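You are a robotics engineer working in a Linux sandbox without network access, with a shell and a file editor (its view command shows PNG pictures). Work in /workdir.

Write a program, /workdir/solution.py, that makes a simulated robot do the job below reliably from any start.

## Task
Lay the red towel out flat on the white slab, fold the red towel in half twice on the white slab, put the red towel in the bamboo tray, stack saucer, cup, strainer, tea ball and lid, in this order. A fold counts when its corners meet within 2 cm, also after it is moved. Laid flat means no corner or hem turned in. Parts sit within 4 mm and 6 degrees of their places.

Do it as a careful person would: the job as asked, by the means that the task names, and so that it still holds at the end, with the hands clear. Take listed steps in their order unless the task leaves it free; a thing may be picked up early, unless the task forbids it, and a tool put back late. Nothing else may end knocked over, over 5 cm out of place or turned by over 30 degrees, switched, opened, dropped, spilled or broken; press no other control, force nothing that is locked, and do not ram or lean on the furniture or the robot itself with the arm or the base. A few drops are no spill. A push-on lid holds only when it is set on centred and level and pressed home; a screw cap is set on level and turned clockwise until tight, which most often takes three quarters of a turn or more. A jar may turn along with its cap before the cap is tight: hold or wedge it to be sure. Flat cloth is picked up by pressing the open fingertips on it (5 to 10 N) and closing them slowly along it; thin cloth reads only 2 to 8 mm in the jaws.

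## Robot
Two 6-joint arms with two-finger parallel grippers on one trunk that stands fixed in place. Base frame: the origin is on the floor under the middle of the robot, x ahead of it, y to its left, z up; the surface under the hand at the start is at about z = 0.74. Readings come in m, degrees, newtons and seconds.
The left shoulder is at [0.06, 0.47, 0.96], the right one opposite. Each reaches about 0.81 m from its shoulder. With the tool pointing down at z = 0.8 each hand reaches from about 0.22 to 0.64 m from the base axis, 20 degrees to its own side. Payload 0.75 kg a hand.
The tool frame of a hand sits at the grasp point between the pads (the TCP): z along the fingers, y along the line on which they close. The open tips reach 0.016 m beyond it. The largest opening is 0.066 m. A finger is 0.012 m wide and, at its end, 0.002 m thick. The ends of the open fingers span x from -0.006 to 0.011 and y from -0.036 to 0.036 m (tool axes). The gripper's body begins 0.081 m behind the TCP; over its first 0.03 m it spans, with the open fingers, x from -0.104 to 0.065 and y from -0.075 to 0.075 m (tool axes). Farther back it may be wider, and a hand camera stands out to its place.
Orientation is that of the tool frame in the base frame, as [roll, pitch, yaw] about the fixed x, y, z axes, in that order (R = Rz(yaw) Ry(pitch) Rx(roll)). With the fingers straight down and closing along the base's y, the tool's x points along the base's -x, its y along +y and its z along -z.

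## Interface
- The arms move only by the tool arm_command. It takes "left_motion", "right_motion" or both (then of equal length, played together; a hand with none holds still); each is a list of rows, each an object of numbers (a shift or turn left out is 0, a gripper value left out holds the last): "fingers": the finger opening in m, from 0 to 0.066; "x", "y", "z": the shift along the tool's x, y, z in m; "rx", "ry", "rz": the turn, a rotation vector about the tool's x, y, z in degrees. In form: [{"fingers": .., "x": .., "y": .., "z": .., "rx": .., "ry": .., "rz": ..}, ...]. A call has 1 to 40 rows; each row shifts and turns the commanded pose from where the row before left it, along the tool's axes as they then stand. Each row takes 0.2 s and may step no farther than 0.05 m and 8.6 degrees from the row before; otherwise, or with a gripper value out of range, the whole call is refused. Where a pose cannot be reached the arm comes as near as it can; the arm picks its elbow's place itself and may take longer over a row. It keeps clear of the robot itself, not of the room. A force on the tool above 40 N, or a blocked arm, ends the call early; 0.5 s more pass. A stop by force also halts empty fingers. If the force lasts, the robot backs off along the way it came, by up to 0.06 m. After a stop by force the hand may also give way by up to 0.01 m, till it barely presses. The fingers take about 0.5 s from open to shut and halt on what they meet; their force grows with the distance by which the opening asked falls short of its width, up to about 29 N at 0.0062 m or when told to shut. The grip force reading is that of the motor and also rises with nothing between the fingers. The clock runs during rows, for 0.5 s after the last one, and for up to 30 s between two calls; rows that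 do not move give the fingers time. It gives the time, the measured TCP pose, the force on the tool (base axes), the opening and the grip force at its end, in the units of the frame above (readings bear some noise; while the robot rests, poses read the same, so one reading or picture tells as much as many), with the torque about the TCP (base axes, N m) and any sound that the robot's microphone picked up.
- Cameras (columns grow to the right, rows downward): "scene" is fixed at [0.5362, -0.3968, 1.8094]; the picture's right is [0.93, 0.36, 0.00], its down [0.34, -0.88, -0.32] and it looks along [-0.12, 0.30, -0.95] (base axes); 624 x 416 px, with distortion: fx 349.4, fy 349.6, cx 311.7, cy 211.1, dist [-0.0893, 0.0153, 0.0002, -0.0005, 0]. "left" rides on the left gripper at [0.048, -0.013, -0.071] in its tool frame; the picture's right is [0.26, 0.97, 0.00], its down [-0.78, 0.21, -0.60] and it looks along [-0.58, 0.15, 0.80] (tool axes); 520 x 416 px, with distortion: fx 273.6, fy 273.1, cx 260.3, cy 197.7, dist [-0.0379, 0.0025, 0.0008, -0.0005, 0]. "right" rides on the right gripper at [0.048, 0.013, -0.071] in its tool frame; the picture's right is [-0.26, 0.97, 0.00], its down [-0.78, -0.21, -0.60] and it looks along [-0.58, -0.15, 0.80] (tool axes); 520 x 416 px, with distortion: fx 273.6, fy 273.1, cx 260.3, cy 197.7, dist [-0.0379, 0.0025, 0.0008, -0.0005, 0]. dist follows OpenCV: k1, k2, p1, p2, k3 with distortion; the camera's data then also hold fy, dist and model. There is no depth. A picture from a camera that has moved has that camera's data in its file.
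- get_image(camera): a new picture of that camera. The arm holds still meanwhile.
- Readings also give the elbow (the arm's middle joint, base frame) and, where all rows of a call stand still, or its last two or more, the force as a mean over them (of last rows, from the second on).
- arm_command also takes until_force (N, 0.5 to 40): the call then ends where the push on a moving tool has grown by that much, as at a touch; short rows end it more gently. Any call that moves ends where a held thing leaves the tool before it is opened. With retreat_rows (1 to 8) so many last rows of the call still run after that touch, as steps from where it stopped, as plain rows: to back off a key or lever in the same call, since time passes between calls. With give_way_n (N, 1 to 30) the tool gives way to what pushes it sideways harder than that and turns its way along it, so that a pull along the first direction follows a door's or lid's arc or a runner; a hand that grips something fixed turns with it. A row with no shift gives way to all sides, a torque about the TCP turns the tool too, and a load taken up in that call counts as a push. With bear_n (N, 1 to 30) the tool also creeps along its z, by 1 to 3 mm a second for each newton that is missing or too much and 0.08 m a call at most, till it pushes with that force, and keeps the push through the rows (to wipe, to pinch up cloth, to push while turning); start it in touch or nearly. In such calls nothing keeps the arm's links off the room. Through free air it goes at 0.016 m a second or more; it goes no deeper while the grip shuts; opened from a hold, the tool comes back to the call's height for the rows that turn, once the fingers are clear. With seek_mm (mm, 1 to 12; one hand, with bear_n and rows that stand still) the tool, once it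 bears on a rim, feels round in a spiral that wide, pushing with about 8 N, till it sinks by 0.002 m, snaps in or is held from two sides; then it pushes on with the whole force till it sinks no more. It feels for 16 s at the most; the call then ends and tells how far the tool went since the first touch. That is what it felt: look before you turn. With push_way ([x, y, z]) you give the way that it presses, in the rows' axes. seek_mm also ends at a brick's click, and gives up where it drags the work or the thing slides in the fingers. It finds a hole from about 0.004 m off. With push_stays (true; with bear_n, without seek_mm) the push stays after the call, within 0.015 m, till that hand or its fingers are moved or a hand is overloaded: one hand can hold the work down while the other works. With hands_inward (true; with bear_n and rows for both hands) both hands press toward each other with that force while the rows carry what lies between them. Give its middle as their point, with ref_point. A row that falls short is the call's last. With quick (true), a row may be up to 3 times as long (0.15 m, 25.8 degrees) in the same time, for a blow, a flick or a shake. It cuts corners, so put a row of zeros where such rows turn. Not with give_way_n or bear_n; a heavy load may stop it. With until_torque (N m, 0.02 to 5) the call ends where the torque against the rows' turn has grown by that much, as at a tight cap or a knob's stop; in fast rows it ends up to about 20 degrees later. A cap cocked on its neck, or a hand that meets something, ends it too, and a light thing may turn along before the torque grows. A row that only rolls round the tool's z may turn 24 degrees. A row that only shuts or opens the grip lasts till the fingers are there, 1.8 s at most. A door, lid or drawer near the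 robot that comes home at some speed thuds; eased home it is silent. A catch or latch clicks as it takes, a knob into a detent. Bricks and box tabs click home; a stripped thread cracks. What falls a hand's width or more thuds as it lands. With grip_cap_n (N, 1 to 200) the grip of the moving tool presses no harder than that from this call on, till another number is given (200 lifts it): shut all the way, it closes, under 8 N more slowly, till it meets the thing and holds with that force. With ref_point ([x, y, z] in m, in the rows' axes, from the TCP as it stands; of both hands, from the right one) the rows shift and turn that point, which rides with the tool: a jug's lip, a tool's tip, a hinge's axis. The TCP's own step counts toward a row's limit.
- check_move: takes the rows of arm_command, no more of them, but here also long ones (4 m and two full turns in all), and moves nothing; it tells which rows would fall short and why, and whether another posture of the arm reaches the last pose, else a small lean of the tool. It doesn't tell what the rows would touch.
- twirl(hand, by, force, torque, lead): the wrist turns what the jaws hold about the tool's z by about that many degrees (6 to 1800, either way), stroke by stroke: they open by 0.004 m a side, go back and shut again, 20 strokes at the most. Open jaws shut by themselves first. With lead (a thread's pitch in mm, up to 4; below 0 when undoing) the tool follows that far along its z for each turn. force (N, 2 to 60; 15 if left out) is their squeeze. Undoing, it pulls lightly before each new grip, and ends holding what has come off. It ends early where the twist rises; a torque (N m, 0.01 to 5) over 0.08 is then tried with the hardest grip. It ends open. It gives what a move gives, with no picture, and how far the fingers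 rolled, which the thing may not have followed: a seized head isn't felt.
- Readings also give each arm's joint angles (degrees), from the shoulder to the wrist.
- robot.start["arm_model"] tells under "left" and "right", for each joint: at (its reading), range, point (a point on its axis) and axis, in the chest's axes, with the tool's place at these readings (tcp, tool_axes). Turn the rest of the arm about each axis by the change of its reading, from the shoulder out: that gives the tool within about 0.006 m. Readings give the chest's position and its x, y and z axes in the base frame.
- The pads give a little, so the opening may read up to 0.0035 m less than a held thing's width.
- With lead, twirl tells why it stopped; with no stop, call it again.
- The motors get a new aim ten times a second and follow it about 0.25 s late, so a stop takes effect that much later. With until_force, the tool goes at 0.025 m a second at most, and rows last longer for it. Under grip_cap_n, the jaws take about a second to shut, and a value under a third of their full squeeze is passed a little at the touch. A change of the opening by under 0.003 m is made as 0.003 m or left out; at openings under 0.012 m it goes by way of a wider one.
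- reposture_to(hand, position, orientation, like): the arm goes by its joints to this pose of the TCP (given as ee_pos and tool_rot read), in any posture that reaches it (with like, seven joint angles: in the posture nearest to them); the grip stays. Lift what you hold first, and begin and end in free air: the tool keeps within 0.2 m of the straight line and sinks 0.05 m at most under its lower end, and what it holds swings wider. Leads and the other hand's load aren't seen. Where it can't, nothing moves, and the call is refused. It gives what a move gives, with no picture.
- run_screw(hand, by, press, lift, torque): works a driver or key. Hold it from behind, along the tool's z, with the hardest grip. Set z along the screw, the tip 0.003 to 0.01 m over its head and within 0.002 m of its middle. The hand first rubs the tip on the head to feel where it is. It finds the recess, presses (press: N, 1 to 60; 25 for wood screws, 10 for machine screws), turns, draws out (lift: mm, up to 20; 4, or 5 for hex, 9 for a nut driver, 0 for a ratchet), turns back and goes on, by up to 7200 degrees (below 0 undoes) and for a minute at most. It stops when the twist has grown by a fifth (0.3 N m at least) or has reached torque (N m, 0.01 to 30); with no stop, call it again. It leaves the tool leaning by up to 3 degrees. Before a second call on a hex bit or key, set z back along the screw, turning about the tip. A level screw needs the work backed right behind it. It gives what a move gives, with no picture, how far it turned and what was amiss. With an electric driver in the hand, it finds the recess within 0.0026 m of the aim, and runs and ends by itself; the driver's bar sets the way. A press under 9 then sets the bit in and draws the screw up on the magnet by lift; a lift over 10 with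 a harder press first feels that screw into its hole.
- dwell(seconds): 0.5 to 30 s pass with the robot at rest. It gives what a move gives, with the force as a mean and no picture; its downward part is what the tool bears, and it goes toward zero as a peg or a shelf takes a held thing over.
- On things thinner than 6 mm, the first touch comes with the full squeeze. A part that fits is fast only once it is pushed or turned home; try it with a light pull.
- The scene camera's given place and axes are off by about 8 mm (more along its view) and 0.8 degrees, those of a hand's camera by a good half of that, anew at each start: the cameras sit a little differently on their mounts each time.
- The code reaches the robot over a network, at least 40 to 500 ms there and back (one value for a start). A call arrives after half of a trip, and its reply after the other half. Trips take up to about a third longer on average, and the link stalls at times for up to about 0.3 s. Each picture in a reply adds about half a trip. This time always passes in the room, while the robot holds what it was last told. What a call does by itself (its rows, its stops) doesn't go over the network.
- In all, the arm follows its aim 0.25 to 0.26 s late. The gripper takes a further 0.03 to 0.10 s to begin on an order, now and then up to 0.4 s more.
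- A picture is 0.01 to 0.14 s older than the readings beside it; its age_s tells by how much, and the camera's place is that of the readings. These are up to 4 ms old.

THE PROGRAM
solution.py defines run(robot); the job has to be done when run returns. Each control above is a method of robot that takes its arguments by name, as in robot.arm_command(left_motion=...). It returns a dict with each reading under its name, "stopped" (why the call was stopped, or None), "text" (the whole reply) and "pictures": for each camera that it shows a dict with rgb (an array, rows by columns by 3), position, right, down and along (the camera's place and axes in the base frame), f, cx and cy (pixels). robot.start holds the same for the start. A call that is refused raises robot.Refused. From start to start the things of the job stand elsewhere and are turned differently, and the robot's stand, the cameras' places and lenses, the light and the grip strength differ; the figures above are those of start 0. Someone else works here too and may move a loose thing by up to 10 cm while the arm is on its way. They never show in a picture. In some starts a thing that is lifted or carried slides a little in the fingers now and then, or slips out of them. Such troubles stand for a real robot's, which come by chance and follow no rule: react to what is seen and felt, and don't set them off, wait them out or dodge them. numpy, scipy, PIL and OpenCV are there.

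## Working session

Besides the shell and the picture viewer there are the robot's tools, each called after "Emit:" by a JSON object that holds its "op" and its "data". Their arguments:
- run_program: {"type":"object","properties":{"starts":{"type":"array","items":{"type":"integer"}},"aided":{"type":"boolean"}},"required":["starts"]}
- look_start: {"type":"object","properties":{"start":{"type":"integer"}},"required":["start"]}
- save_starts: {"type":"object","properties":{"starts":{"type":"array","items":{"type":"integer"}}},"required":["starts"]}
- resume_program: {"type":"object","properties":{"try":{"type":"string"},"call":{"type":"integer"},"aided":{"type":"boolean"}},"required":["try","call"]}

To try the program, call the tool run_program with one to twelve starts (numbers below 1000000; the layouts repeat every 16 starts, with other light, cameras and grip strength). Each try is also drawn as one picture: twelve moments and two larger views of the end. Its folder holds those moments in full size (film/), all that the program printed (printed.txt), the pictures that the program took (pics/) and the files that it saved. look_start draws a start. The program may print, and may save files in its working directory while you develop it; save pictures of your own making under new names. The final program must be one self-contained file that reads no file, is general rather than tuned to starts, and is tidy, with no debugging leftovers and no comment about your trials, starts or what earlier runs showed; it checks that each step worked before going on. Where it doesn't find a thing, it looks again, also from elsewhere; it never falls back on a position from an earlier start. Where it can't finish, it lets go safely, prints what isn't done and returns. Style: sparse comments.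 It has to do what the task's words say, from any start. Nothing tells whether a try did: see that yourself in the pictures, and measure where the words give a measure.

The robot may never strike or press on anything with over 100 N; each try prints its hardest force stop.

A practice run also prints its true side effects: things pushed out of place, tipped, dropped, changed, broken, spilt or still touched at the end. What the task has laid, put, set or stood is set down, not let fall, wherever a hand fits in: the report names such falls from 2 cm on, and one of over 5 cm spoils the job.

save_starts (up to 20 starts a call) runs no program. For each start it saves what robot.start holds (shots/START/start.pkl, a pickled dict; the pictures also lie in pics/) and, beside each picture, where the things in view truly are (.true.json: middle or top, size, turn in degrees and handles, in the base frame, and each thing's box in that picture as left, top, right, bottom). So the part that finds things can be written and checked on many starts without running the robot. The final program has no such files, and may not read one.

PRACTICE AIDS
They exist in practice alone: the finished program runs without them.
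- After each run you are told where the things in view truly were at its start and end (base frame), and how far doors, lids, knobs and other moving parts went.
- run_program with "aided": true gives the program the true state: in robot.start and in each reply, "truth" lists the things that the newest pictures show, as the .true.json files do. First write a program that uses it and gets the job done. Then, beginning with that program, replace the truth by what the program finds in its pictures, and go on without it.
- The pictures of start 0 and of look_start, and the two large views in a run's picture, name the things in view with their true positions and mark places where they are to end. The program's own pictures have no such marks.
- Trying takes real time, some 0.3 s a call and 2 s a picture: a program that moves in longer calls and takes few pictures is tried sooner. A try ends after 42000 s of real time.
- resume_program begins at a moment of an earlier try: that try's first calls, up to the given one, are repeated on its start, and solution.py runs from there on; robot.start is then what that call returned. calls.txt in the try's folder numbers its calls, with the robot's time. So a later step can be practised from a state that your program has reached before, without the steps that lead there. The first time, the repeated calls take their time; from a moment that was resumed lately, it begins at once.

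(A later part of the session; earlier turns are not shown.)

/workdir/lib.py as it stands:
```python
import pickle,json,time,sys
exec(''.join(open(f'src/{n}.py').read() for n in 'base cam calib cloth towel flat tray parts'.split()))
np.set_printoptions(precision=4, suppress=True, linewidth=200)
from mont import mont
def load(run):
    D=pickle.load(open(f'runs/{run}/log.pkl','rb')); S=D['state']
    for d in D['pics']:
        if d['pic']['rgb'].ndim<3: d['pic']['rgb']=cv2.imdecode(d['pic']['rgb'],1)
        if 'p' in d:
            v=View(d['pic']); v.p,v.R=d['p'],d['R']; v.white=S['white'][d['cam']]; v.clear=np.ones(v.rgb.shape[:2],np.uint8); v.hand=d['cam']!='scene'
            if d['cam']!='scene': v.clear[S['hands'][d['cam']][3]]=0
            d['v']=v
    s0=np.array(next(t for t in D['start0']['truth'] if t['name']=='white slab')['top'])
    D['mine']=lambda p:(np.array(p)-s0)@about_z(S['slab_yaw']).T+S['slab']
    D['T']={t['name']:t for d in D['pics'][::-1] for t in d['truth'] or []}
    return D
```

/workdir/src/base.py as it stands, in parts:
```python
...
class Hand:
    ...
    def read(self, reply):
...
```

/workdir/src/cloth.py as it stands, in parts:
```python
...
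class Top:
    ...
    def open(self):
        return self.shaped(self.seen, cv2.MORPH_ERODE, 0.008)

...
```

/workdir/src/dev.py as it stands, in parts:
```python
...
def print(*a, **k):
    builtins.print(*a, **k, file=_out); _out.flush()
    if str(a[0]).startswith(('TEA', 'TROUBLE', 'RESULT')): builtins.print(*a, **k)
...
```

```bash
cd /workdir && cat src/dev.py && cat src/e54.py && cat zz.py && cat sum.py && cat src/calib.py
```

```text
import pickle
np.set_printoptions(precision=4, suppress=True, linewidth=200)
LOG, MOVES = [], []
def truth(rig, name='red towel', reply=None):
    for t in (reply or rig.last).get('truth') or []:
        if t['name'] == name: return t
import sys
_look = Rig.look
def look(self, hand=None, tag=None):
    if tag is None:
        f, names = sys._getframe(1), []
        while f and len(names) < 8:
            if not f.f_code.co_name.startswith('<'): names.append(f.f_code.co_name)
            f = f.f_back
        tag = next(n for n in names if n not in ('overview', 'stand_back', 'hover', 'see_end', 'look_past'))
    else: names = ['']
    v = _look(self, hand); LOG[-1].update(p=v.p, R=v.R, tag=tag, table=self.table)
    if names[0] == 'overview': tell(self, '%s #%d' % (tag, len(LOG) - 1))
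    return v
Rig.look = look
def picture(self, cam):
    self.seen = self.robot.get_image(camera=cam); pic = self.seen['pictures'][cam]
    LOG.append(dict(tag='', cam=cam, pic=dict(pic, rgb=cv2.imencode('.jpg', pic['rgb'], [cv2.IMWRITE_JPEG_QUALITY, 93, cv2.IMWRITE_JPEG_SAMPLING_FACTOR, cv2.IMWRITE_JPEG_SAMPLING_FACTOR_444])[1]), truth=self.seen.get('truth'), q={h.name: h.q.copy() for h in self.hands}, gap={h.name: h.gap for h in self.hands}, off={h.name: h.offset.copy() for h in self.hands}, clock=self.last['clock'], call=len(MOVES)))
    return pic
Rig.picture = picture
_send = Rig.send
def send(self, tracks, **o):
    n = len(next(iter(tracks.values())))
    least = min(space(*(h.balls(*h.forward((tracks[h][k][0] if h in tracks else h.q) + h.offset), (tracks[h][k][1] if h in tracks else None) or h.gap) for h in self.hands)) for k in range(n - 1, -1, -2))
    if least < 0.012: print('!! hands %.0f mm apart' % (least * 1000), self.last['clock'])
    ok = _send(self, tracks, **o)
    MOVES.append({h.name: dict(aim=h.aim.copy(), goal=h.goal[0], order=h.order.copy(), q=h.q.copy(), F=h.force.copy(), gap=h.gap, moved=h in tracks, tip=h.tip) for h in self.hands} | dict(ok=ok, stopped=self.last['stopped'], clock=self.last['clock'], text=self.last['text'], n=len(next(iter(tracks.values()))), o=o))
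    if not ok and not o.get('until_force') and 'held thing' not in str(self.last['stopped']): print('!! call not played', self.last['clock'], self.last['stopped'], [l for l in self.last['text'].split('\n') if 'short' in l])
    return ok
Rig.send = send
def state(rig, tag, h=None):
    s = '%-8s t=%.0f ' % (tag, rig.last['clock'])
    for k in ([h] if h else rig.hands):
        s += '%s %s gap %.4f F %s | ' % (k.name[0], k.tip, k.gap, k.force)
    print(s)
def towel(rig, tag, show=True):
    rig.look(None, tag)
    t = truth(rig, reply=rig.seen)
    if t and show: print('  towel', tag, t['own_corners'], t['lies_open'], t['top_z'], {k: v for k, v in t.items() if k not in ('name', 'centre', 'corners', 'own_corners', 'lies_open', 'top_z', 'box')} or '')
    return t
def save(**extra):
    pickle.dump(dict(pics=LOG, moves=MOVES, **extra), open('log.pkl', 'wb'))

def mine(rig, p):
    s = np.array(truth(rig, 'white slab', rig.start0)['top'])
    return (np.array(p) - s) @ about_z(rig.slab_yaw).T + rig.slab
def corners_now(rig, tag, show=True):
    t = towel(rig, tag, False); c = mine(rig, t['own_corners'])
    if show: print('  towel', tag, (c * 1000).round().astype(int).tolist(), t['lies_open'], t['top_z'])
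    return c
def keep(rig):
    return dict(border=rig.border, table=rig.table, slab=rig.slab, slab_yaw=rig.slab_yaw, scene=rig.scene, hands={h.name: (h.offset, h.shift, h.mount, h.fingers) for h in rig.hands},
                white={h.name if h else 'scene': w for h, w in rig.white.items()})
def resume(rig, run):
    if len(run) == 3:
        import glob
        key = lambda st: np.round(st['pictures']['scene']['position'] if 'scene' in st.get('pictures', {}) else rig.robot.get_image(camera='scene')['pictures']['scene']['position'], 4).tolist()
        me = key({})
        run = next(d.split('/')[-2] for d in glob.glob(f'/workdir/runs/{run}_start*/log.pkl') if key(pickle.load(open(d, 'rb'))['start0']) == me)
    S = pickle.load(open(f'/workdir/runs/{run}/log.pkl', 'rb'))
    rig.start0 = S.get('start0', S['start']); S = S['state']
    rig.table, rig.slab, rig.slab_yaw, rig.scene = S['table'], S['slab'], S['slab_yaw'], S['scene']
    rig.white = {None: S['white']['scene']}; rig.border = S.get('border') or rig.slab[1] + 0.24
    for h in rig.hands:
        h.offset, h.shift, h.mount, h.fingers = S['hands'][h.name]; rig.white[h] = S['white'][h.name]

def run(robot):
    dog = threading.Timer(float(open('/workdir/dog.txt').read()), lambda: (save(start=robot.start, start0=rig.start0, state=keep(rig)), os._exit(3))); dog.daemon = True; dog.start()
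    rig = Rig(robot); rig.start0 = robot.start
    try: job(rig)
    except Trouble as e: print('TROUBLE', e)
    finally: save(start=robot.start, start0=rig.start0, state=keep(rig))

def variant():
    lines = open('/workdir/variant.txt').read().strip().split('\n')
    open('/workdir/variant.txt', 'w').write('\n'.join(lines[1:]) + '\n')
    print('VARIANT', lines[0]); return eval(lines[0])
def spreadof(rig, tag):
    t = towel(rig, tag, False); c = mine(rig, t['own_corners'])
    d = max(dist(a, b) for a in c for b in c)
    print('  %s spread %.0f' % (tag, d * 1000), ((c - at(c.mean(0), rig.table)) * 1000).round().astype(int).tolist(), 'at', c.mean(0)[:2].round(3), t['lies_open'], t['top_z'])
    return c, mine(rig, t['corners'])
def press_open(rig, hands, to=0.064, force=3):
    down = {h: h.aim for h in hands}
    rig.send({h: [(h.pushing(-force * UP), o) for o in np.linspace(0, to, int(to / 0.008) + 1)] for h in hands}, free=False)
    for h in hands: h.aim = down[h]
    rig.go({h: (h.goal[0] + 0.05 * UP,) for h in hands}, step=0.015)
def audit(rig, path, gap=0.01):
    L, R = rig.hands
    print('  audit', [('' if all(h.reaches(*p[h][:2], 1) for h in p) else 'X', round(space(*(h.balls(*p[h][:2], gap) for h in rig.hands)) * 1000),
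          round(min((b[0][:, 2] - b[1])[:14].min() - rig.table for b in (h.balls(*p[h][:2], gap) for h in rig.hands)) * 1000)) for p in path])
    return path
def true_tray(rig):
    rig.look(None, 'tray'); t = truth(rig, 'towel tray', rig.seen)
    return at(mine(rig, t['top']), rig.table), wrap(t['yaw'] + 90 + np.degrees(rig.slab_yaw), 180)
def off_truth(rig, part, foot, axis):
    t = truth(rig, {'saucer': 'green saucer', 'cup': 'green tea cup', 'strainer': 'tea strainer', 'tea ball': 'pressed tea ball', 'lid': 'green cup lid'}[part.name], rig.seen)
    return '' if not t else 'T%s t%d' % (((foot + axis * part.height / 2 - mine(rig, t['centre'])) * 1000).round(1), t['tilt'])
def tea_report(rig):
    T = {t['name']: t for d in LOG for t in d['truth'] or []}
    c = [np.array(T[n]['centre']) for n in ('green saucer', 'green tea cup', 'tea strainer', 'pressed tea ball', 'green cup lid')]
    print('TEA', [('%.1f' % (dist(c[a], c[b]) * 1000), '%.0f' % ((c[a][2] - c[b][2]) * 1000)) for a, b in ((1, 0), (2, 1), (3, 2), (4, 2))], rig.last['clock'])
import builtins, io
_out = open('mine.txt', 'w')
def print(*a, **k):
    builtins.print(*a, **k, file=_out); _out.flush()
    if str(a[0]).startswith(('TEA', 'TROUBLE', 'RESULT')): builtins.print(*a, **k)
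def tell(rig, tag):
    t = truth(rig, reply=rig.seen)
    if t: print('  [%s t=%.0f]' % (tag, rig.last['clock']), ((mine(rig, t['own_corners']) - rig.table * UP) * 1000).round().astype(int).tolist(), 'open', t['lies_open'], 'top', t['top_z'])
    return t

def from_corner(rig, p):
    t = truth(rig, reply=rig.seen)
    if not t: return ''
    d = np.linalg.norm(mine(rig, t['own_corners']) - p, axis=1); return 'T c%d %.0f' % (d.argmin(), d.min() * 1000)
def held_corners(rig):
    if not rig.robot.start.get('truth'): return ''
    rig.look(None, 'taut'); return [from_corner(rig, h.tip) for h in rig.hands]
import threading, os
def layers(rig, tag, origin, yaw, fresh=True):
    if not rig.robot.start.get('truth') and not rig.seen.get('truth'): return
    if fresh: rig.look(None, tag)
    t = truth(rig, reply=rig.seen)
    if not t: return print('  ', tag, 'hidden')
    c = mine(rig, t['own_corners']); A = np.array([direction(yaw), direction(yaw + 90), UP]).T
    f = lambda p: ((p - at(origin, rig.table)) @ A * 1000).round().astype(int).tolist()
    d = lambda a, b: round(np.linalg.norm(c[a] - c[b]) * 1000)
    print(tag, 't=%.0f' % rig.last['clock'], 'pairs', d(0, 1), d(2, 3), 'cross', d(0, 3), d(1, 2), 'all', max(d(a, b) for a in range(4) for b in range(4)), f(c), *(['hands', f(rig.left.tip), f(rig.right.tip), rig.left.gap, rig.right.gap] if fresh else []))
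def close_look(rig, tag, middle, yaw, width):
    spots = {h: at(middle + 0.015 * direction(yaw) + h.side * max(width / 2, 0.1) * direction(yaw + 90), rig.table + 0.09) for h in rig.hands}
    rig.go({h: (h.goal[0], h.ease(h.goal[0], tool(yaw)), OPEN) for h in rig.hands}, turn=7)
    rig.go({h: (p, h.ease(p, tool(yaw)), OPEN) for h, p in spots.items()}, rest=1)
    for h in rig.hands: rig.look(h, tag)
def pile(rig, tag, yaw, fresh=True):
    if not rig.robot.start.get('truth') and not rig.seen.get('truth'): return
    if fresh: rig.look(None, tag)
    t = truth(rig, reply=rig.seen)
    if t:
        c = mine(rig, t['own_corners']); layers(rig, tag, c.mean(0), yaw, False); print('      at', (c.mean(0)[:2] * 1000).round(), 'top', t['top_z'], 'gap', rig.right.gap)
def lowest(rig, h):
    t = truth(rig, reply=rig.seen)
    return t and 'T %.3f' % (h.tip[2] - mine(rig, t['own_corners'])[:, 2].min())
def peek(rig, sheet, tag):
    L, R = rig.hands; c = sheet.corners; inn = lambda p: at(p + 0.015 * unit(c.mean(0) - p), rig.table)
    for spots in {'half': [{L: c[1], R: c[2]}], 'packet': [{L: c[1], R: c[2]}], 'intray': [{R: c[1]}, {R: c[2]}]}[tag]:
        for t in (10, 40)[:1 + (tag != 'half')]:
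            ps = {h: tool(-90 * h.side if tag != 'intray' else 0, t) for h in spots}
            rig.go({h: (inn(p) - (0.1 if t < 20 else 0.06) * ps[h][:, 2] + (0.02 if t < 20 else 0) * ps[h][:, 0], ps[h], OPEN) for h, p in spots.items()}, rest=1)
            for h in spots: rig.look(h, tag)
    if tag != 'half': rig.go({h: (h.tip + 0.08 * UP,) for h in spots}); park(rig, [L])

import traceback
LIMIT = 9e9
def failed(rig):
    print('FAILED', repr(sys.exc_info()[1]), [l.split(' in ')[-1] + l.split(',')[1][5:] for l in traceback.format_exc().split('\n') if 'File' in l][1:], rig.last['clock'])

LIMIT = 560
def job(rig):
    survey(rig); park(rig)
    home = slide_tray(rig, aside(rig), 0.02)
    put_towel_away(rig)
    slide_tray(rig, home, 0.012); stand_back(rig)
    layers(rig, 'RESULT', home[0], home[1], False)
exec(open('lib.py').read())
# zz.py run:i,j ... : big top views centred on the towel
import os
ims=[];lab=[]
for a in sys.argv[1:]:
    r,ks=a.split(':');D=load(r)
    for k in ks.split(','):
        for i in ([int(k)] if k.lstrip('-').isdigit() else [i for i,d in enumerate(D['pics']) if d['tag']==k and d['cam']=='scene']):
            d=D['pics'][i];t=next(t for t in d['truth'] if t['name']=='red towel')
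            top=Top(d['v'],at(D['mine'](t['centre']),D['state']['table']+0.001),float(os.environ.get('H',0.23)),float(os.environ.get('ST',0.0011)))
            im=np.ascontiguousarray(np.clip(top.rgb*225,0,255).astype(np.uint8)[...,::-1])
            for c in D['mine'](t['own_corners']): cv2.circle(im,tuple(int(v) for v in top.pixels(c)),3,(0,255,0),1)
            n=len(im);cut=float(os.environ.get('CUT',0.13));ims.append(im[::-1,::-1][int(n*cut):int(n*(1-cut))]);lab.append('%s #%d %s %.2f'%(r[:3]+r[9:].join('s '),i,d['tag'],t['lies_open']))
mont(ims,'v/m.png',int(os.environ.get('C',3)),1,labels=lab)
import sys,re,glob
r=sys.argv[1]; ds=[f'runs/{r}_start{s}' for s in sys.argv[2:]] or sorted(glob.glob(f'runs/{r}_start*'),key=lambda d:int(d.split('start')[1]))
for d in ds:
    o=[]
    for l in open(d+'/mine.txt'):
        l=l.rstrip(); m=lambda p:re.search(p,l)
        if x:=m(r'^   end \[.*T (c\d \d+)'): pass
        elif x:=m(r'hangs (\S+) (?:T )?(\S+)'): o.append('H'+x[1][2:4])
        elif x:=m(r'taut (\S+)(.*)'): o.append('taut%s(%s)'%(x[1][2:],','.join(a+':'+b for a,b in re.findall(r'c(\d) (\d+)',x[2]))))
        elif x:=m(r'pinch.*gap (\S+)'):
            if not 0.0007<float(x[1])<0.016: o.append('miss')
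        elif x:=m(r'\[smooth #(\d+).*open (\S+)'): o.append('%.0f'%(float(x[2])*100))
        elif x:=m(r'HEM (\d)'): o.append('S'+x[1])
        elif x:=m(r'^   corner (\d) (None|\(np.float64\([\d.]+|\([\d.]+)'):
            e=re.search(r'[\d.]+$',x[2]); 
            if not e or float(e[0])>7: o.append('k%s:%s'%(x[1],'%.0f'%float(e[0]) if e else '-'))
        elif x:=m(r'^(FOLD) t=(\d+) pairs (\d+) (\d+) cross (\d+) (\d+) all (\d+)'): o.append('FOLD(%s)'%' '.join(v for v in x.groups()[2:7] if int(v)<300))
        elif x:=m(r'^FAILED (.*?) \[(.*)\] (\d+)'): o.append('<X %s%s %s>\n  '%(x[1].replace('Slip()',''),'/'.join(w.split()[0].strip("'") for w in x[2].split(', ')),x[3]))
        elif m(r'^(FLAT|FAILED|TROUBLE|RESULT|TEA|CHECK)|TURN|SLIP|^!!'): o.append('<'+re.sub(r"np.float64|array|'|Slip\(\) ",'',l.strip())[:(8 if 'SLIP' in l else 90)]+'>')
    print('==',d.split('start')[1],' '.join(o))


def robust_fit(misses, z, scale, rounds=2):
    """Gauss-Newton on misses(z) with outliers played down; z is in units of its prior spread."""
    for _ in range(rounds):
        r = misses(z)
        J = np.array([(misses(z + 1e-3 * e) - r) / 1e-3 for e in np.eye(len(z))]).T
        w = 1 / (scale ** 2 + r ** 2)
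        z = z - np.linalg.solve(J.T @ (J * w[:, None]) + np.eye(len(z)), J.T @ (w * r) + z)
    return z


def some(indices, most):
    return indices[np.linspace(0, len(indices) - 1, min(len(indices), most)).astype(int)]


def finger_lines():
    """Outline of the open fingers' ends in tool axes, as the hand camera sees it."""
    lines = [((14.0, 14.7, -14.0), (7.9, 1.9, 16.0)), ((8.35, 0, 15.8), (-2.2, 0, 15.9)), ((-2.2, 0, 15.9), (-11.9, 2.7, -14.0))]
    return [[(np.array(p) / 1000 + [0, OPEN / 2, 0]) * [1, side, 1] for p in line[::side]] for side in (-1, 1) for line in lines]


def calibrate(rig, scene, shots):
    """Fits joint offsets, camera mounts and the slab's place to the slab's edges and the fingers' outline."""
    found = find_slab(scene, rig.table)
    if found is None:
        raise Trouble('the white slab was not found')
    arm = np.r_[0.015, 0.008, 0.008, 0.035, 0.02, 0.05, [0.007] * 3, [0.006] * 3, 0.3, [0.003] * 3]
    prior = np.r_[0.03, 0.03, 0.03, 0.01, 0.0005, 0.0005, [0.01] * 3, [0.015] * 3, 0.3, arm, arm]
    own = {rig.left: slice(13, 29), rig.right: slice(29, 45)}
    mounts, outlines = {}, {}
    for h in rig.hands:
        view, q = next((v, q) for v, q in shots if v.hand is h)
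        _, _, tcp, R = h.links(q)
        mounts[h] = (R.T @ (view.p - tcp), R.T @ view.R)
        backdrop = np.max([v.rgb.max(2) for v, _ in shots if v.hand is h], 0).astype(np.float32)
        points, normals = edge_points(cv2.GaussianBlur(backdrop, (0, 0), 1.0), 15)
        outlines[h] = (view, view.sights(points), -normals)
    sources = [(v, q, (v, v.sights(e[0]), e[1])) for v, q in [(scene, None)] + shots for e in [slab_edges(v)]]

    def mount(x, h):
        return mounts[h][0] + x[own[h]][6:9], turned(x[own[h]][9:12]) @ mounts[h][1]

    def corners(x):
        return rectangle(found[0] + x[:2], found[1] + x[2], SLAB + x[4:6], rig.table + x[3])

    def cases(x):
        """Camera place and axes, the edge shift of its optics, the lines it sees and its edge points."""
        c = corners(x)
        sides = list(zip(c, np.roll(c, -1, 0)))
        for view, q, edges in sources:
            if q is None:
                yield view.p + x[6:9], turned(x[9:12]) @ view.R, x[12], sides, edges
            else:
                y, (p, R) = x[own[view.hand]], mount(x, view.hand)
                _, _, tcp, Rt = view.hand.links(q + y[:6])
                yield tcp + y[13:] + Rt @ p, Rt @ R, y[12], sides, edges
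        for h in rig.hands:
            yield *mount(x, h), 0.0, FINGER, outlines[h]

    z = np.zeros(len(prior))
    for gate, scale in ((45, 10), (25, 5), (12, 2), (5, 1), (2.5, 0.6), (1.5, 0.5)):
        picks = []
        for k, (p, R, _, lines, (view, sights, normals)) in enumerate(cases(z * prior)):
            picks.append([])
            for j, (a, b) in enumerate(lines):
                miss, normal = off_line(p, R, sights, a, b)
                rays = sights @ R.T
                across = np.cross(rays, np.cross(b - a, a - p))
                along = (across @ (p - a)) / (across @ (b - a) + 1e-12)
                fits = np.nonzero((np.abs(miss) * view.f < gate) & (normals @ normal > 0.95) & (along > 0.04) & (along < 0.96))[0]
                if len(fits) >= 8 and (k < len(sources) or gate < 20):
                    picks[-1].append((j, sights[some(fits, 20 if k < len(sources) else 8)]))

        def misses(z):
            return np.concatenate([off_line(p, R, sights, *lines[j])[0] * edges[0].f - shift
                                   for (p, R, shift, lines, edges), pick in zip(cases(z * prior), picks) for j, sights in pick])

        z = robust_fit(misses, z, scale)
    x, left = z * prior, misses(z)
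    for h in rig.hands:
        seen = sum(len(pick) for (v, _, _), pick in zip(sources, picks) if v.hand is h)
        if seen < 10 or np.median(np.abs(left)) > 0.5:
            raise Trouble('the cameras could not be matched to the slab')
    for h in rig.hands:
        h.offset, h.shift, h.mount = x[own[h]][:6], x[own[h]][13:], mount(x, h)
    for h in (None, *rig.hands):
        views = [v for v, _, _ in sources if v.hand is h]
        whites = [sample(v.rgb.astype(np.float32), points + 5 * normals) for v in views for points, normals in [slab_edges(v)]]
        rig.white[h] = np.median(np.concatenate(whites), 0)
    for h in rig.hands:
        dark = np.max([v.rgb.max(2) for v, _ in shots if v.hand is h], 0) < 0.5 * rig.white[h].max()
        parts = ndimage.label(dark)[0]
        h.fingers = ndimage.binary_dilation(ndimage.binary_fill_holes(np.isin(parts, parts[-1]) & dark), iterations=4)
    rig.scene = (scene.p + x[6:9], turned(x[9:12]) @ scene.R)
    scene.p, scene.R = rig.scene
    rig.slab, rig.slab_yaw = corners(x).mean(0), found[1] + x[2]
    rig.table = rig.slab[2]
    rig.report = (x, left, [len(p) for p in picks]) #D


FINGER = finger_lines()
SURVEY = [(0.26, 0.22, 1.08, -20, 0), (0.52, 0.24, 1.02, -125, 0), (0.33, 0.17, 0.93, -45, 0),
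          (0.36, 0.30, 1.03, -50, -18), (0.42, 0.15, 1.0, -80, 25), (0.27, 0.20, 1.0, 15, 0)]


def park(rig, hands=None):
    goals = {h: ([0.27, 0.5 * h.side, 1.03], tool(0), OPEN) for h in hands or rig.hands}
    if any(np.linalg.norm(h.tip - goal[0]) > 0.03 for h, goal in goals.items()):
        rig.go(goals)


def survey(rig):
    park(rig)
    scene, shots = rig.look(), []
    for x, y, z, yaw, tilt in SURVEY:
        rig.go({h: ([x, y * h.side, z], tool(yaw * h.side, tilt)) for h in rig.hands}, rest=1)
        shots += [(rig.look(h), h.q) for h in rig.hands]
    calibrate(rig, scene, shots)
    return scene, shots
```

```bash
cd /workdir && python3 sum.py 133 | cut -c1-420; grep -h -E "^(flat|hang|FOLD|   shut)" runs/133_start*/mine.txt | cut -c1-230 | head -70
```

```text
== 0 H45 taut427(0:31,2:19) taut301(3:11,2:19) 79 S2 82 S6 86 S2 97 <FLAT 0.97 0.762 227.2> FOLD(36 19) <X first_fold/folded 257>
   H33 taut305(0:119,2:2) H39 taut431(0:14,2:2) taut335(0:14,1:16) 82 S6 90 S2 97 k0:7 k3:10 S0 97 k0:- k3:10 S3 97 <FLAT 0.96 0.754 534.6> FOLD(27 30) <X first_fold/folded 567>
   <TROUBLE the towel did not come out neatly folded>
== 1 H41 taut365(3:25,1:32) H44 taut424(3:25,1:30) taut345(0:6,1:27) 25 <X flatten 213>
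   H43 taut406(0:6,2:24) H39 taut403(0:7,2:39) taut324(0:7,1:22) 76 <X flatten 370>
   H42 taut403(0:22,2:16) H38 taut422(0:21,2:27) taut338(0:21,1:6) 72 S6 <!! hands 12 mm apart 536.5> <!! hands 9 mm apart 543.3> 72 S6 84 S2 94 S2 95 S3 97 <FLAT 0.97 0.751 639.7> FOLD(36 11) <X first_fold/folded 669>
   <TROUBLE the towel did not come out neatly folded>
== 2 H45 taut431(2:11,0:22) taut320(2:11,3:23) 75 S6 81 S2 86 S2 99 <FLAT 0.99 0.749 235.6> FOLD(12 66) <X first_fold/folded 261>
   miss H29 H42 taut379(1:73,3:38) H39 taut431(1:9,3:32) taut325(2:28,3:32) 93 S2 97 S2 99 k2:9 <FLAT 0.98 0.755 520.4> FOLD(18 15) FOLD(33 31 5 6 33) <X second_fold/folded 598>
   <TROUBLE the towel did not come out neatly folded>
== 3 H41 taut432(0:25,2:46) taut301(3:22,2:45) 86 S6 <!! hands 11 mm apart 155.0> <!! hands 10 mm apart 162.7> 91 S1 99 <FLAT 0.99 0.752 208.3> FOLD(26 10) <X first_fold/folded 238>
   miss H25 H39 taut364(3:20,1:74) H42 taut403(3:19,1:11) taut339(0:6,1:10) 74 <X flatten 455>
   H45 taut434(0:36,2:18) taut339(3:2,2:18) 84 S2 88 S2 90 S3 89 S6 92 S1 93 S6 96 <FLAT 0.96 0.758 673.9> FOLD(41 34) <X first_fold/folded 707>
   <TROUBLE the towel did not come out neatly folded>
== 4 H45 taut427(2:11,0:10) taut305(2:11,3:29) 85 S6 90 S1 99 <FLAT 0.99 0.751 210.3> FOLD(74 41) <X first_fold/folded 239>
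   H34 taut364(1:85,3:1) H45 taut436(1:2,3:2) taut338(2:22,3:3) 91 S1 99 k2:- S2 99 <FLAT 0.98 0.755 467.8> FOLD(20 37) <X first_fold/folded 500>
   H32 taut325(1:123,3:30) H45 taut420(1:21,3:30) taut334(1:21,0:19) 62 S6 <!! hands 10 mm apart 669.4> <!! hands 12 mm apart 677.4> 62 S6 <!! hands 11 mm apart 686.0> 63 <X flatten 702>
   <TROUBLE the towel did not come out neatly folded>
== 5 H45 taut424(0:28,2:16) taut324(3:21,2:16) 54 S6 53 S6 53 S2 63 <X flatten 256>
   H45 taut433(0:13,2:29) taut337(0:13,1:28) 98 k0:- S0 98 k0:- S0 97 k0:- <X flatten 429>
   H45 taut422(3:13,1:29) miss taut306(3:13,2:47) 56 S6 55 S6 55 <X flatten 617>
   <TROUBLE the towel did not come out neatly folded>
== 6 H44 taut426(0:26,2:22) taut286(3:21,2:23) 80 S6 83 S2 93 S1 97 S2 98 k3:- S3 98 k3:- S3 98 k3:- <X flatten 357>
   H41 taut434(0:25,2:25) taut320(0:25,1:26) 78 S6 87 S2 96 k2:9 S2 97 k0:- k2:10 S2 97 k0:- k2:10 S0 97 k2:10 <X flatten 643>
   <TROUBLE the towel did not come out neatly folded>
== 7 H44 taut366(0:30,2:34) H36 taut400(0:28,2:34) H39 taut429(0:28,2:36) taut315(3:22,2:35) 93 k1:8 k3:12 S3 98 <FLAT 0.98 0.751 323.3> FOLD(6 13) FOLD(28 23 37 18 37) <X second_fold/folded 410>
   H37 taut304(2:42,0:79) H37 taut399(2:43,0:38) H42 taut428(2:29,0:39) miss taut286(1:25,0:39) 65 S6 73 S4 89 S1 97 k3:11 S3 97 k3:12 S3 96 <FLAT 0.96 0.75 785.4> FOLD(47 46) <X first_fold/folded 817>
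   <TROUBLE the towel did not come out neatly folded>
== 8 H44 taut432(0:28,2:21) taut330(3:22,2:21) 63 S6 64 S6 63 <X flatten 222>
   H45 taut433(3:16,1:9) taut331(0:29,1:8) 85 S6 89 S2 98 <FLAT 0.95 0.758 436.4> FOLD(20 74) <X first_fold/folded 473>
   miss H29 H33 taut344(3:78,1:17) H36 taut374(3:91,1:11) H38 taut365(0:51,1:10) H39 taut364(0:45,2:8) H40 taut405(0:15,2:9) taut335(3:14,2:9) 63 S6 63 S6 64 <X flatten 913>
   <TROUBLE the towel did not come out neatly folded>
== 9 H41 taut383(0:19,2:14) H38 taut403(0:30,2:14) taut274(3:17,2:13) 64 <X flatten 202>
   H45 taut422(0:14,2:30) taut324(0:13,1:9) 94 S2 94 S1 96 <FLAT 0.96 0.757 369.7> FOLD(46 39) <X first_fold/folded 397>
   H37 taut283(0:29,2:93) H40 taut357(0:29,2:9) H36 taut416(0:18,2:32) taut346(3:5,2:32) 63 S6 66 S6 69 S2 68 S6 73 S3 75 S6 81 S2 83 S3 84 <X flatten 770>
   <TROUBLE the towel did not come out neatly folded>
== 10 H38 taut357(2:103,0:33) H42 taut431(2:27,0:32) taut332(2:26,3:15) 84 S6 89 S2 97 S1 100 k2:- S2 99 <FLAT 0.99 0.754 339.6> FOLD(33 76) <X first_fold/folded 374>
   H33 miss taut322(2:37,0:102) H39 taut424(2:36,0:24) taut320(2:37,3:1) 89 S1 94 S1 96 S1 96 k2:- S2 97 S0 97 <FLAT 0.98 0.756 670.5> FOLD(35 45) <X first_fold/folded 703>
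   <TROUBLE the towel did not come out neatly folded>
== 11 H36 taut404(0:32,2:20) H43 miss taut431(0:42,2:18) taut343(3:18,2:18) 85 S6 92 S1 99 k1:8 S1 99 k1:8 S3 99 k1:8 S2 100 k1:9 k3:8 S3 99 k1:9 S1 99 k1:10 S1 99 k1:8 k3:- S3 99 k1:10 k3:- S1 99 k3:- <X flatten 444>
   H45 taut423(0:24,2:25) taut336(0:23,1:4) 62 S6 63 S6 64 S1 69 <X flatten 614>
   <TROUBLE the towel did not come out neatly folded>
flat t=227 pairs 387 378 cross 271 263 all 476 [[-138, -192, 1], [-126, 195, 1], [137, 196, 8], [132, -182, 22]] hands [126, -179, 119] [-114, 177, 119] 0.066 0.066
   shut left [ 1.8 -1.8  2.8] 0.0019
   shut right [0.3 1.4 1.9] 0.0076
hang t=245 pairs 356 364 cross 25 32 all 378 [[-14, -176, 14], [-29, 178, 49], [-6, 199, 58], [6, -162, 17]] hands [0, -115, 146] [-2, 114, 155] 0.0019 0.0075
FOLD t=257 pairs 378 356 cross 36 19 all 393 [[73, 192, 1], [63, -186, 4], [50, -200, 1], [68, 156, 1]]
flat t=535 pairs 381 375 cross 246 275 all 476 [[129, -196, 14], [142, 185, 6], [-133, 201, 1], [-116, -174, 1]] hands [197, -512, 290] [113, 485, 289] 0.0655 0.0658
   shut left [3.6 0.  5.5] 0.0019
   shut right [-1.1  2.   2.2] 0.0021
hang t=555 pairs 347 351 cross 33 66 all 383 [[-2, -183, 28], [19, 163, 26], [-9, 197, 75], [-7, -151, 32]] hands [-1, -115, 152] [-1, 113, 155] 0.0019 0.0021
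FOLD t=567 pairs 380 362 cross 27 30 all 388 [[68, 194, 1], [72, -186, 5], [43, -193, 1], [70, 167, 1]]
flat t=640 pairs 383 387 cross 267 273 all 481 [[128, -202, 10], [141, 181, 9], [-131, 203, 7], [-138, -184, 1]] hands [122, -189, 121] [-119, 188, 120] 0.0659 0.0659
   shut left [ 1.7 -3.7  3.6] 0.0021
   shut right [2.6 1.  4.8] 0.0023
hang t=658 pairs 366 367 cross 16 24 all 382 [[5, -198, 32], [11, 169, 20], [-7, 184, 23], [-1, -183, 29]] hands [-2, -113, 152] [-1, 114, 149] 0.0021 0.0023
FOLD t=669 pairs 383 382 cross 36 11 all 393 [[29, 193, 1], [59, -190, 1], [62, -200, 4], [64, 182, 1]]
flat t=340 pairs 391 393 cross 273 274 all 486 [[-134, 201, 1], [-137, -190, 1], [136, -203, 1], [139, 190, 13]] hands [116, -582, 290] [141, 419, 288] 0.066 0.066
   shut left [ 3.7 -2.9  3.8] 0.0031
   shut right [3.3 2.4 3.5] 0.002
hang t=363 pairs 316 349 cross 69 94 all 381 [[-31, 196, 54], [-48, -118, 26], [21, -181, 32], [16, 167, 12]] hands [3, -113, 145] [-1, 113, 141] 0.0031 0.002
FOLD t=375 pairs 351 395 cross 33 76 all 414 [[48, -206, 2], [80, 143, 1], [41, 208, 1], [74, -186, 1]]
flat t=670 pairs 390 385 cross 270 273 all 485 [[-132, 202, 1], [-137, -188, 3], [136, -202, 7], [137, 183, 16]] hands [142, -583, 291] [129, 414, 285] 0.066 0.066
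   shut left [-0.6 -2.1  3.1] 0.002
   shut right [3.1 5.3 4.9] 0.0024
hang t=692 pairs 350 373 cross 45 66 all 397 [[-2, 194, 37], [-34, -154, 16], [0, -203, 45], [28, 168, 16]] hands [2, -112, 148] [3, 113, 140] 0.002 0.0024
FOLD t=704 pairs 390 376 cross 35 45 all 411 [[59, -201, 3], [75, 188, 3], [35, 210, 8], [57, -166, 1]]
flat t=236 pairs 387 389 cross 271 268 all 478 [[-136, 197, 5], [-130, -189, 5], [138, -194, 1], [135, 196, 1]] hands [126, -180, 120] [-125, 183, 118] 0.0661 0.0661
   shut left [ 0.9 -3.   2.8] 0.0023
   shut right [3.6 2.7 3.6] 0.002
hang t=251 pairs 287 356 cross 17 62 all 356 [[-18, 162, 12], [-20, -125, 24], [0, -184, 22], [-5, 172, 17]] hands [0, -112, 151] [1, 113, 144] 0.0023 0.002
FOLD t=262 pairs 309 382 cross 12 66 all 382 [[78, -183, 10], [78, 126, 7], [67, 191, 12], [69, -191, 12]]
flat t=520 pairs 391 356 cross 257 272 all 461 [[-133, 193, 9], [-127, -198, 15], [143, -177, 1], [124, 178, 1]] hands [191, -466, 294] [67, 527, 292] 0.0661 0.0658
   shut left [ 1.3 -3.1  4.8] 0.002
   shut right [1.  4.1 5.1] 0.0029
hang t=541 pairs 337 330 cross 13 10 all 339 [[-27, 162, 19], [7, -173, 20], [9, -163, 20], [-21, 165, 30]] hands [-1, -113, 150] [-1, 113, 145] 0.002 0.0023
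FOLD t=551 pairs 386 373 cross 18 15 all 386 [[68, -189, 16], [64, 197, 15], [65, 190, 2], [52, -184, 10]]
   shut right [0.9 1.8 5.8] 0.0035
hang t=589 pairs 56 39 cross 16 14 all 56 [[12, 55, 1], [-28, 54, 39], [-14, 54, 37], [7, 41, 7]] hands [-415, 70, 291] [-1, -1, 187] 0.0661 0.0035
FOLD t=599 pairs 33 31 cross 5 6 all 33 [[72, 99, 1], [64, 73, 20], [61, 71, 15], [67, 99, 2]]
flat t=208 pairs 385 390 cross 272 274 all 478 [[-138, -191, 1], [-126, 193, 3], [148, 192, 3], [134, -197, 12]] hands [123, -182, 118] [-113, 175, 119] 0.066 0.0656
   shut left [-0.6 -4.3  1.8] 0.002
   shut right [0.9 1.3 2. ] 0.0072
hang t=227 pairs 355 362 cross 29 26 all 369 [[-2, -181, 14], [-3, 173, 43], [19, 186, 44], [25, -175, 22]] hands [1, -114, 146] [-2, 114, 153] 0.002 0.0072
FOLD t=238 pairs 385 377 cross 26 10 all 392 [[73, 191, 5], [56, -193, 4], [50, -200, 1], [53, 176, 1]]
flat t=674 pairs 382 385 cross 258 261 all 470 [[-133, -189, 1], [-122, 194, 1], [139, 195, 1], [124, -190, 18]] hands [114, -179, 119] [-113, 177, 119] 0.066 0.066
   shut left [ 3.2 -2.5  4. ] 0.002
   shut right [3.7 0.8 2.7] 0.002
hang t=696 pairs 344 339 cross 19 38 all 353 [[1, -169, 15], [9, 174, 42], [10, 184, 5], [13, -155, 20]] hands [1, -115, 146] [0, 115, 151] 0.002 0.002
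FOLD t=707 pairs 371 358 cross 41 34 all 372 [[67, 183, 3], [46, -188, 5], [80, -189, 5], [30, 165, 1]]
flat t=210 pairs 392 384 cross 276 269 all 479 [[-134, 200, 5], [-129, -192, 3], [141, -192, 1], [142, 192, 1]] hands [129, -180, 120] [-123, 186, 117] 0.0661 0.0654
   shut left [ 5.3 -0.8  4.7] 0.0019
   shut right [ 1.2 -0.5  2.5] 0.0023
hang t=228 pairs 362 299 cross 71 39 all 362 [[3, 185, 35], [0, -177, 40], [7, -169, 2], [37, 128, 9]] hands [0, -114, 149] [1, 115, 142] 0.0019 0.0023
FOLD t=239 pairs 389 302 cross 74 41 all 389 [[47, -197, 5], [48, 192, 7], [83, 173, 15], [75, -128, 1]]
flat t=468 pairs 397 382 cross 272 271 all 477 [[-131, 200, 4], [-131, -196, 1], [140, -192, 1], [140, 190, 15]] hands [128, -179, 120] [-122, 186, 118] 0.0657 0.0657
   shut left [ 1.4 -5.5  3.2] 0.0023
   shut right [1.9 1.4 2.2] 0.0023
hang t=489 pairs 380 363 cross 83 31 all 398 [[-17, 195, 53], [-5, -185, 44], [12, -202, 63], [54, 157, 32]] hands [0, -114, 151] [2, 113, 149] 0.0023 0.0023
FOLD t=500 pairs 391 348 cross 20 37 all 391 [[45, -198, 4], [64, 193, 1], [41, 164, 1], [58, -183, 1]]
flat t=323 pairs 392 379 cross 265 273 all 477 [[-130, -198, 1], [-133, 194, 1], [141, 195, 9], [135, -184, 11]] hands [127, -171, 120] [-123, 180, 119] 0.066 0.066
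   shut left [ 1.4 -2.5  5.2] 0.0021
   shut right [1.5 2.1 2.4] 0.0021
hang t=345 pairs 358 367 cross 25 23 all 378 [[-2, -191, 27], [5, 166, 6], [17, 186, 8], [20, -180, 31]] hands [-1, -115, 152] [2, 115, 138] 0.0021 0.0021
FOLD t=357 pairs 380 387 cross 6 13 all 391 [[68, 195, 6], [73, -185, 2], [67, -196, 1], [69, 191, 1]]
   shut right [2.5 2.1 7.7] 0.0099
hang t=399 pairs 25 23 cross 30 15 all 30 [[-15, 62, 35], [6, 49, 33], [-8, 54, 33], [-13, 39, 16]] hands [-414, 67, 288] [0, 1, 187] 0.0654 0.0093
FOLD t=411 pairs 28 23 cross 37 18 all 37 [[74, 86, 2], [62, 61, 2], [57, 78, 3], [37, 88, 1]]
flat t=785 pairs 386 389 cross 268 268 all 473 [[138, 192, 1], [130, -194, 1], [-138, -192, 8], [-130, 197, 10]] hands [119, -178, 120] [-115, 184, 117] 0.066 0.066
   shut left [ 3.3 -1.7  3.3] 0.0021
   shut right [-1.   4.4  4.1] 0.0021
hang t=806 pairs 349 360 cross 63 96 all 393 [[-2, 197, 49], [49, -148, 29], [-33, -195, 52], [-50, 164, 25]] hands [-1, -114, 148] [0, 116, 143] 0.0021 0.0021
```

```bash
cd /workdir && cat src/e57.py src/e58.py; cat callat.py; cat raw.py; cat dry.py; nproc; free -g | head -2
```

```text
def job(rig):
    resume(rig, '124_start1')
    V.update(variant())
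    try:
        if V.get('tray'): slide_tray(rig, aside(rig), 0.02)
        stow(rig, *second_fold(rig, folded(rig, (LONG, SHORT / 2), 0.0)))
    except Slip:
        import traceback; print(traceback.format_exc())
    c = Sheet(stand_back(rig)).corners.mean(0)
    for yaw in (0, 80):
        R = tool(yaw, 25)
        rig.go({rig.right: (c - 0.1 * R[:, 2] - 0.03 * R[:, 0], R, OPEN)}); rig.look(rig.right)

def job(rig):
    resume(rig, '124_start1')
    v = variant(); L, R = rig.hands
    ridge = Ridge(rig, rig.slab + [-0.14, 0.05, 0], TOWARD, {R: 0.0})
    def side(ahead, z, tag):
        c = ridge.middle + ahead * direction(TOWARD) + 0.07 * direction(TOWARD + 90) + z * UP
        T = tool(-135, 45)
        p = at(c - 0.1 * direction(-135), rig.table + 0.012)
        rig.go({L: [(p + 0.05 * UP, L.ease(p, T), OPEN), (p,)]}); rig.look(L, tag)
        rig.go({L: (p + [0.05, 0.08, 0.05],)})
    if v.get('look'): side(0, 0.02, 'hang')
    roll = v.get('roll', 30)
    ridge.lead([(0, 0.18, roll), (*np.array(v['start']) / 1000, roll)], rest=4)
    ridge.show('hang', [])
    for _ in range(1):
        ridge.lead([(*np.array(p) / 1000, roll) for p in v['rows']], 0.15, quick=True)
    ridge.show('touch', [])
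    side(0.06, 0, 'touch')
    a, z = np.array(v['rows'][-1]) / 1000
    ridge.lead([(a + (0.245 - a) * s, 0.006 + (z - 0.006) * (1 - s), roll * (1 - s)) for s in (0.33, 0.67, 1)])
    ridge.show('down', [])
    side(0.1, 0, 'down')
import pickle,sys
# callat.py run:picture ... : the call number before that picture
for a in sys.argv[1:]:
    r,k=a.split(':');D=pickle.load(open(f'runs/{r}/log.pkl','rb'))
    d=D['pics'][int(k)] if k.lstrip('-').isdigit() else next(d for d in D['pics'] if d['tag']==k)
    L=[l.split() for l in open(f'runs/{r}/calls.txt') if l[0].isdigit()]
    print(a,min((l for l in L if l[3]!='get_image'),key=lambda l:abs(float(l[1])-d['clock'])))
import pickle,sys,os,cv2
from mont import mont
# raw.py run:tag,tag|i ... : raw pictures
ims=[];lab=[];W=int(os.environ.get('W',380))
for a in sys.argv[1:]:
    r,ks=a.split(':');D=pickle.load(open(f'runs/{r}/log.pkl','rb'))
    for k in ks.split(','):
        for i in ([int(k)] if k.lstrip('-').isdigit() else [i for i,d in enumerate(D['pics']) if d['tag']==k and d['cam']!='scene']):
            d=D['pics'][i];im=d['pic']['rgb']
            if im.ndim<3: im=cv2.imdecode(im,1)
            im=im[...,::-1] if d['cam']=='scene' else im[::-1,::-1,::-1]
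            ims.append(cv2.resize(im,(W,W*4//5),interpolation=cv2.INTER_AREA));lab.append('%s #%d %s'%(r[:3]+r[9:].join('s '),i,d['tag']))
mont(ims,'v/m.png',int(os.environ.get('C',4)),1,labels=lab)
import pickle,sys,traceback,types
SRC=list('' if l.endswith('#D') and not l.startswith('V =') else l for n in 'base cam calib cloth towel flat tray fold'.split() for l in open(f'src/{n}.py').read().split('\n')); exec('\n'.join(SRC))
start=pickle.load(open('shots/0/start.pkl','rb'))
W={}; NOW={}
def send(self,tracks,free=True,gain=1,**o):
    st=[f for f in traceback.extract_stack() if f.name not in('send','go','draw','<module>','lead','settle','move_jaws','<lambda>')]
    key=NOW['case']+' '+'/'.join(f.name for f in st[-2:])+' '+SRC[st[-1].lineno-1].strip()[:44]*(st[-1].filename=='<string>') if st else ''; w=W.setdefault(key,[1,99,1,1,0])
    for steps in zip(*tracks.values()):
        for h,(q,g) in zip(tracks,steps):
            h.q=h.aim=h.order=h.slack=q
            if g is not None: h.gap=max(g,0.002)
        B=[h.balls(*h.pose,h.gap) for h in self.hands]
        w[0]=min(w[0],space(*B)); w[1]=min([w[1]]+[np.degrees(min((h.q-LOW).min(),(HIGH-h.q).min())) for h in tracks])
        for c,r in B:
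            w[2]=min(w[2],(np.hypot(np.maximum(c[:,0]-0.185,0),np.maximum(c[:,2]-0.833,0))-r).min()); w[3]=min(w[3],(c[:,2]-r)[np.r_[:14,22]].min()-0.74)
        w[4]=max([w[4]]+[np.degrees(np.arccos(min(-h.pose[1][2,2],1))) for h in tracks])
    return True
Rig.send=send; Hand.pushing=lambda s,q,f:q
Rig.fingers=lambda s,hs,o,**k:[setattr(h,'gap',o) for h in hs]
Rig.look=lambda *a:None
def fake(c,yaw,size=(LONG,SHORT),waist=(0,0)):
    k=np.array([at(c,0.74)+a*size[1]/2*direction(yaw)+b*size[0]/2*direction(yaw+90) for a,b in((1,1),(-1,1),(-1,-1),(1,-1))])
    return types.SimpleNamespace(corners=k,middle=k.mean(0),depth=size[1]-waist[0],yaw=yaw,share=1,lack=np.zeros(4),waist=waist,lines=[((a+b)/2,unit(b-a)) for a,b in zip(k,np.roll(k,-1,0))])
see_corner=lambda rig,h,guess,*a:guess
def see_end(rig,c,ends,r): NOW['end']=edge_between(*ends); return ends
see_edge=lambda *a:0.0
hang_length=(lambda f:lambda rig,h:(rig.go({other(rig,h): carry(other(rig,h), [0.36, 0.4 * -h.side, rig.table + 0.24], 35, 100 * h.side)}),NOW['len'])[1])(0)
_slide=slide
def slide(rig,a,b,s): NOW['slid']=b; _slide(rig,a,b,s)
def stand_back(rig): park(rig); return sys._getframe(1).f_code.co_name
def Sheet(tag,size=(LONG,SHORT),yaw=0):
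    if size==(LONG,SHORT): return fake(*NOW['slid'],size)
    return fake([0.402,lane(rig)],0,size)
def folded(rig,size,yaw): park(rig); return Sheet('',size,yaw)
Top=lambda *a:None
find_corners=lambda t:[]
end_of=lambda rig,top,way:(NOW['guess'],-way)
_te=take_end
def take_end(rig,h,g,w): NOW['guess']=g; _te(rig,h,g,w)
find_tray=lambda rig:(rig.go({rig.right: (*carry(rig.right, aside(rig)[0] + [-0.08, 0, 0.33], 0, 0), OPEN)}),aside(rig))[1]
for sx,sy,b in ((0.448,-0.02,0.24),(0.448,0.03,0.145),(0.448,0.08,0.2),(0.498,-0.07,0.23),(0.498,0.08,0.24)):
    rig=Rig(types.SimpleNamespace(start=start)); rig.slab=np.array([sx,sy,0.74]); rig.border=sy+b; NOW['case']=''; park(rig); W.clear(); print('==',sx,sy,b)
    c=np.array([near_hem(rig)+0.135,lane(rig),0.74]); s=fake(c,0); L,R=rig.hands
    def held(h): pinch(rig,{h:straddling(rig,h,c-[0.1,0,0],direction(0))}); return h
    def diag(h,l): NOW['len']=l; NOW['guess']=c-[0.05,0,0]; take_diagonal(rig,held(h))
    def lay(): [setattr(h,'gap',0.002) for h in rig.hands]; lay_out(rig)
    cases={'fold':lambda:stow(rig,*second_fold(rig,first_fold(rig,s)))}
    if sys.argv[1:]:
        cases={**{'hem%d%s'%(k,'L'*(w>0)):lambda k=k,w=w:sweep_out(rig,fake(c,0,waist=(w,0)),k,0.002) for k in range(7) for w in (0,0.04)},'close':lambda:close_corners(rig,s),
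          'square':lambda:square_up(rig,fake(c,20),0,0),'diagL':lambda:diag(L,0.44),'diagR':lambda:diag(R,0.33),'lay':lay,
          **{'pull%d'%a:lambda a=a:pull(rig,fake(c-0.04*direction(a),0),0.04*direction(a)) for a in range(0,360,45)}}
    for NOW['case'],f in cases.items():
        try: f()
        except (Trouble,Slip): print(NOW['case'],traceback.format_exc()[-300:])
        rig.go({h:(at(h.tip,max(h.tip[2],0.88)),None,OPEN) for h in rig.hands}); park(rig)
    for k,w in W.items():
        if w[0]<0.012 or w[1]<0.3 or w[2]<0.012 or w[3]<0.02 or w[4]>66: print('  %-75s apart %.0f joint %.1f stand %.0f low %.0f tilt %.0f'%(k,w[0]*1e3,w[1],w[2]*1e3,w[3]*1e3,w[4]))
2
               total        used        free      shared  buff/cache   available
Mem:               3           0           3           0           0           3
```

```bash
cd /workdir && cat first.py crop.py lib.py; python3 - <<'E'
exec(open('lib.py').read())
for s in (4,5,7,8,9,11):
    D=load(f'133_start{s}')
    print(s,[(i,d['tag'][:9]) for i,d in enumerate(D['pics']) if d['cam']=='scene' and d['tag'] in('take_long_edge','taut')])
E
```

```text
import pickle,sys,glob
# first.py NNN tag after : specs of the first picture with tag after each picture with another
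out=[]
for f in sorted(glob.glob(f'runs/{sys.argv[1]}_start*/log.pkl'),key=lambda f:int(f.split('start')[1].split('/')[0])):
    D=pickle.load(open(f,'rb'));armed=False;ks=[]
    for i,d in enumerate(D['pics']):
        if d['tag']==sys.argv[3]: armed=True
        if d['tag']==sys.argv[2] and armed and d['cam']=='scene': ks.append(i);armed=False
    if ks: out.append(f.split('/')[1]+':'+','.join(map(str,ks)))
print(*out)
import pickle,sys,os,cv2
from mont import mont
# crop.py run:i,... : hand pictures cropped about the fingertips
ims=[];lab=[];W=int(os.environ.get('W',300));S=int(os.environ.get('S',120))
for a in sys.argv[1:]:
    r,ks=a.split(':');D=pickle.load(open(f'runs/{r}/log.pkl','rb'))
    for i in map(int,ks.split(',')):
        d=D['pics'][i];im=cv2.imdecode(d['pic']['rgb'],1)[max(180-S,0):180+S,260-S:260+S][::-1,::-1,::-1]
        ims.append(cv2.resize(im,(W,W),interpolation=cv2.INTER_CUBIC));lab.append('%s #%d %s'%(r[:3]+r[9:].join('s '),i,d['tag']))
mont(ims,'v/m.png',int(os.environ.get('C',6)),1,labels=lab)
import pickle,json,time,sys
exec(''.join(open(f'src/{n}.py').read() for n in 'base cam calib cloth towel flat tray parts'.split()))
np.set_printoptions(precision=4, suppress=True, linewidth=200)
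from mont import mont
def load(run):
    D=pickle.load(open(f'runs/{run}/log.pkl','rb')); S=D['state']
    for d in D['pics']:
        if d['pic']['rgb'].ndim<3: d['pic']['rgb']=cv2.imdecode(d['pic']['rgb'],1)
        if 'p' in d:
            v=View(d['pic']); v.p,v.R=d['p'],d['R']; v.white=S['white'][d['cam']]; v.clear=np.ones(v.rgb.shape[:2],np.uint8); v.hand=d['cam']!='scene'
            if d['cam']!='scene': v.clear[S['hands'][d['cam']][3]]=0
            d['v']=v
    s0=np.array(next(t for t in D['start0']['truth'] if t['name']=='white slab')['top'])
    D['mine']=lambda p:(np.array(p)-s0)@about_z(S['slab_yaw']).T+S['slab']
    D['T']={t['name']:t for d in D['pics'][::-1] for t in d['truth'] or []}
    return D
4 [(24, 'taut'), (25, 'take_long'), (27, 'taut'), (50, 'taut'), (54, 'taut'), (55, 'take_long'), (57, 'taut'), (86, 'taut'), (90, 'taut'), (91, 'take_long'), (93, 'taut')]
5 [(25, 'taut'), (26, 'take_long'), (28, 'taut'), (41, 'taut'), (42, 'take_long'), (44, 'taut'), (67, 'taut'), (68, 'take_long'), (71, 'taut')]
7 [(24, 'taut'), (28, 'taut'), (32, 'taut'), (33, 'take_long'), (35, 'taut'), (73, 'taut'), (77, 'taut'), (80, 'taut'), (81, 'take_long'), (84, 'taut')]
8 [(24, 'taut'), (25, 'take_long'), (27, 'taut'), (39, 'taut'), (40, 'take_long'), (42, 'taut'), (70, 'taut'), (74, 'taut'), (78, 'taut'), (82, 'taut'), (85, 'taut'), (86, 'take_long'), (88, 'taut')]
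9 [(24, 'taut'), (28, 'taut'), (29, 'take_long'), (31, 'taut'), (40, 'taut'), (41, 'take_long'), (43, 'taut'), (70, 'taut'), (74, 'taut'), (78, 'taut'), (79, 'take_long'), (81, 'taut')]
11 [(24, 'taut'), (28, 'taut'), (29, 'take_long'), (31, 'taut'), (87, 'taut'), (88, 'take_long'), (90, 'taut')]
```

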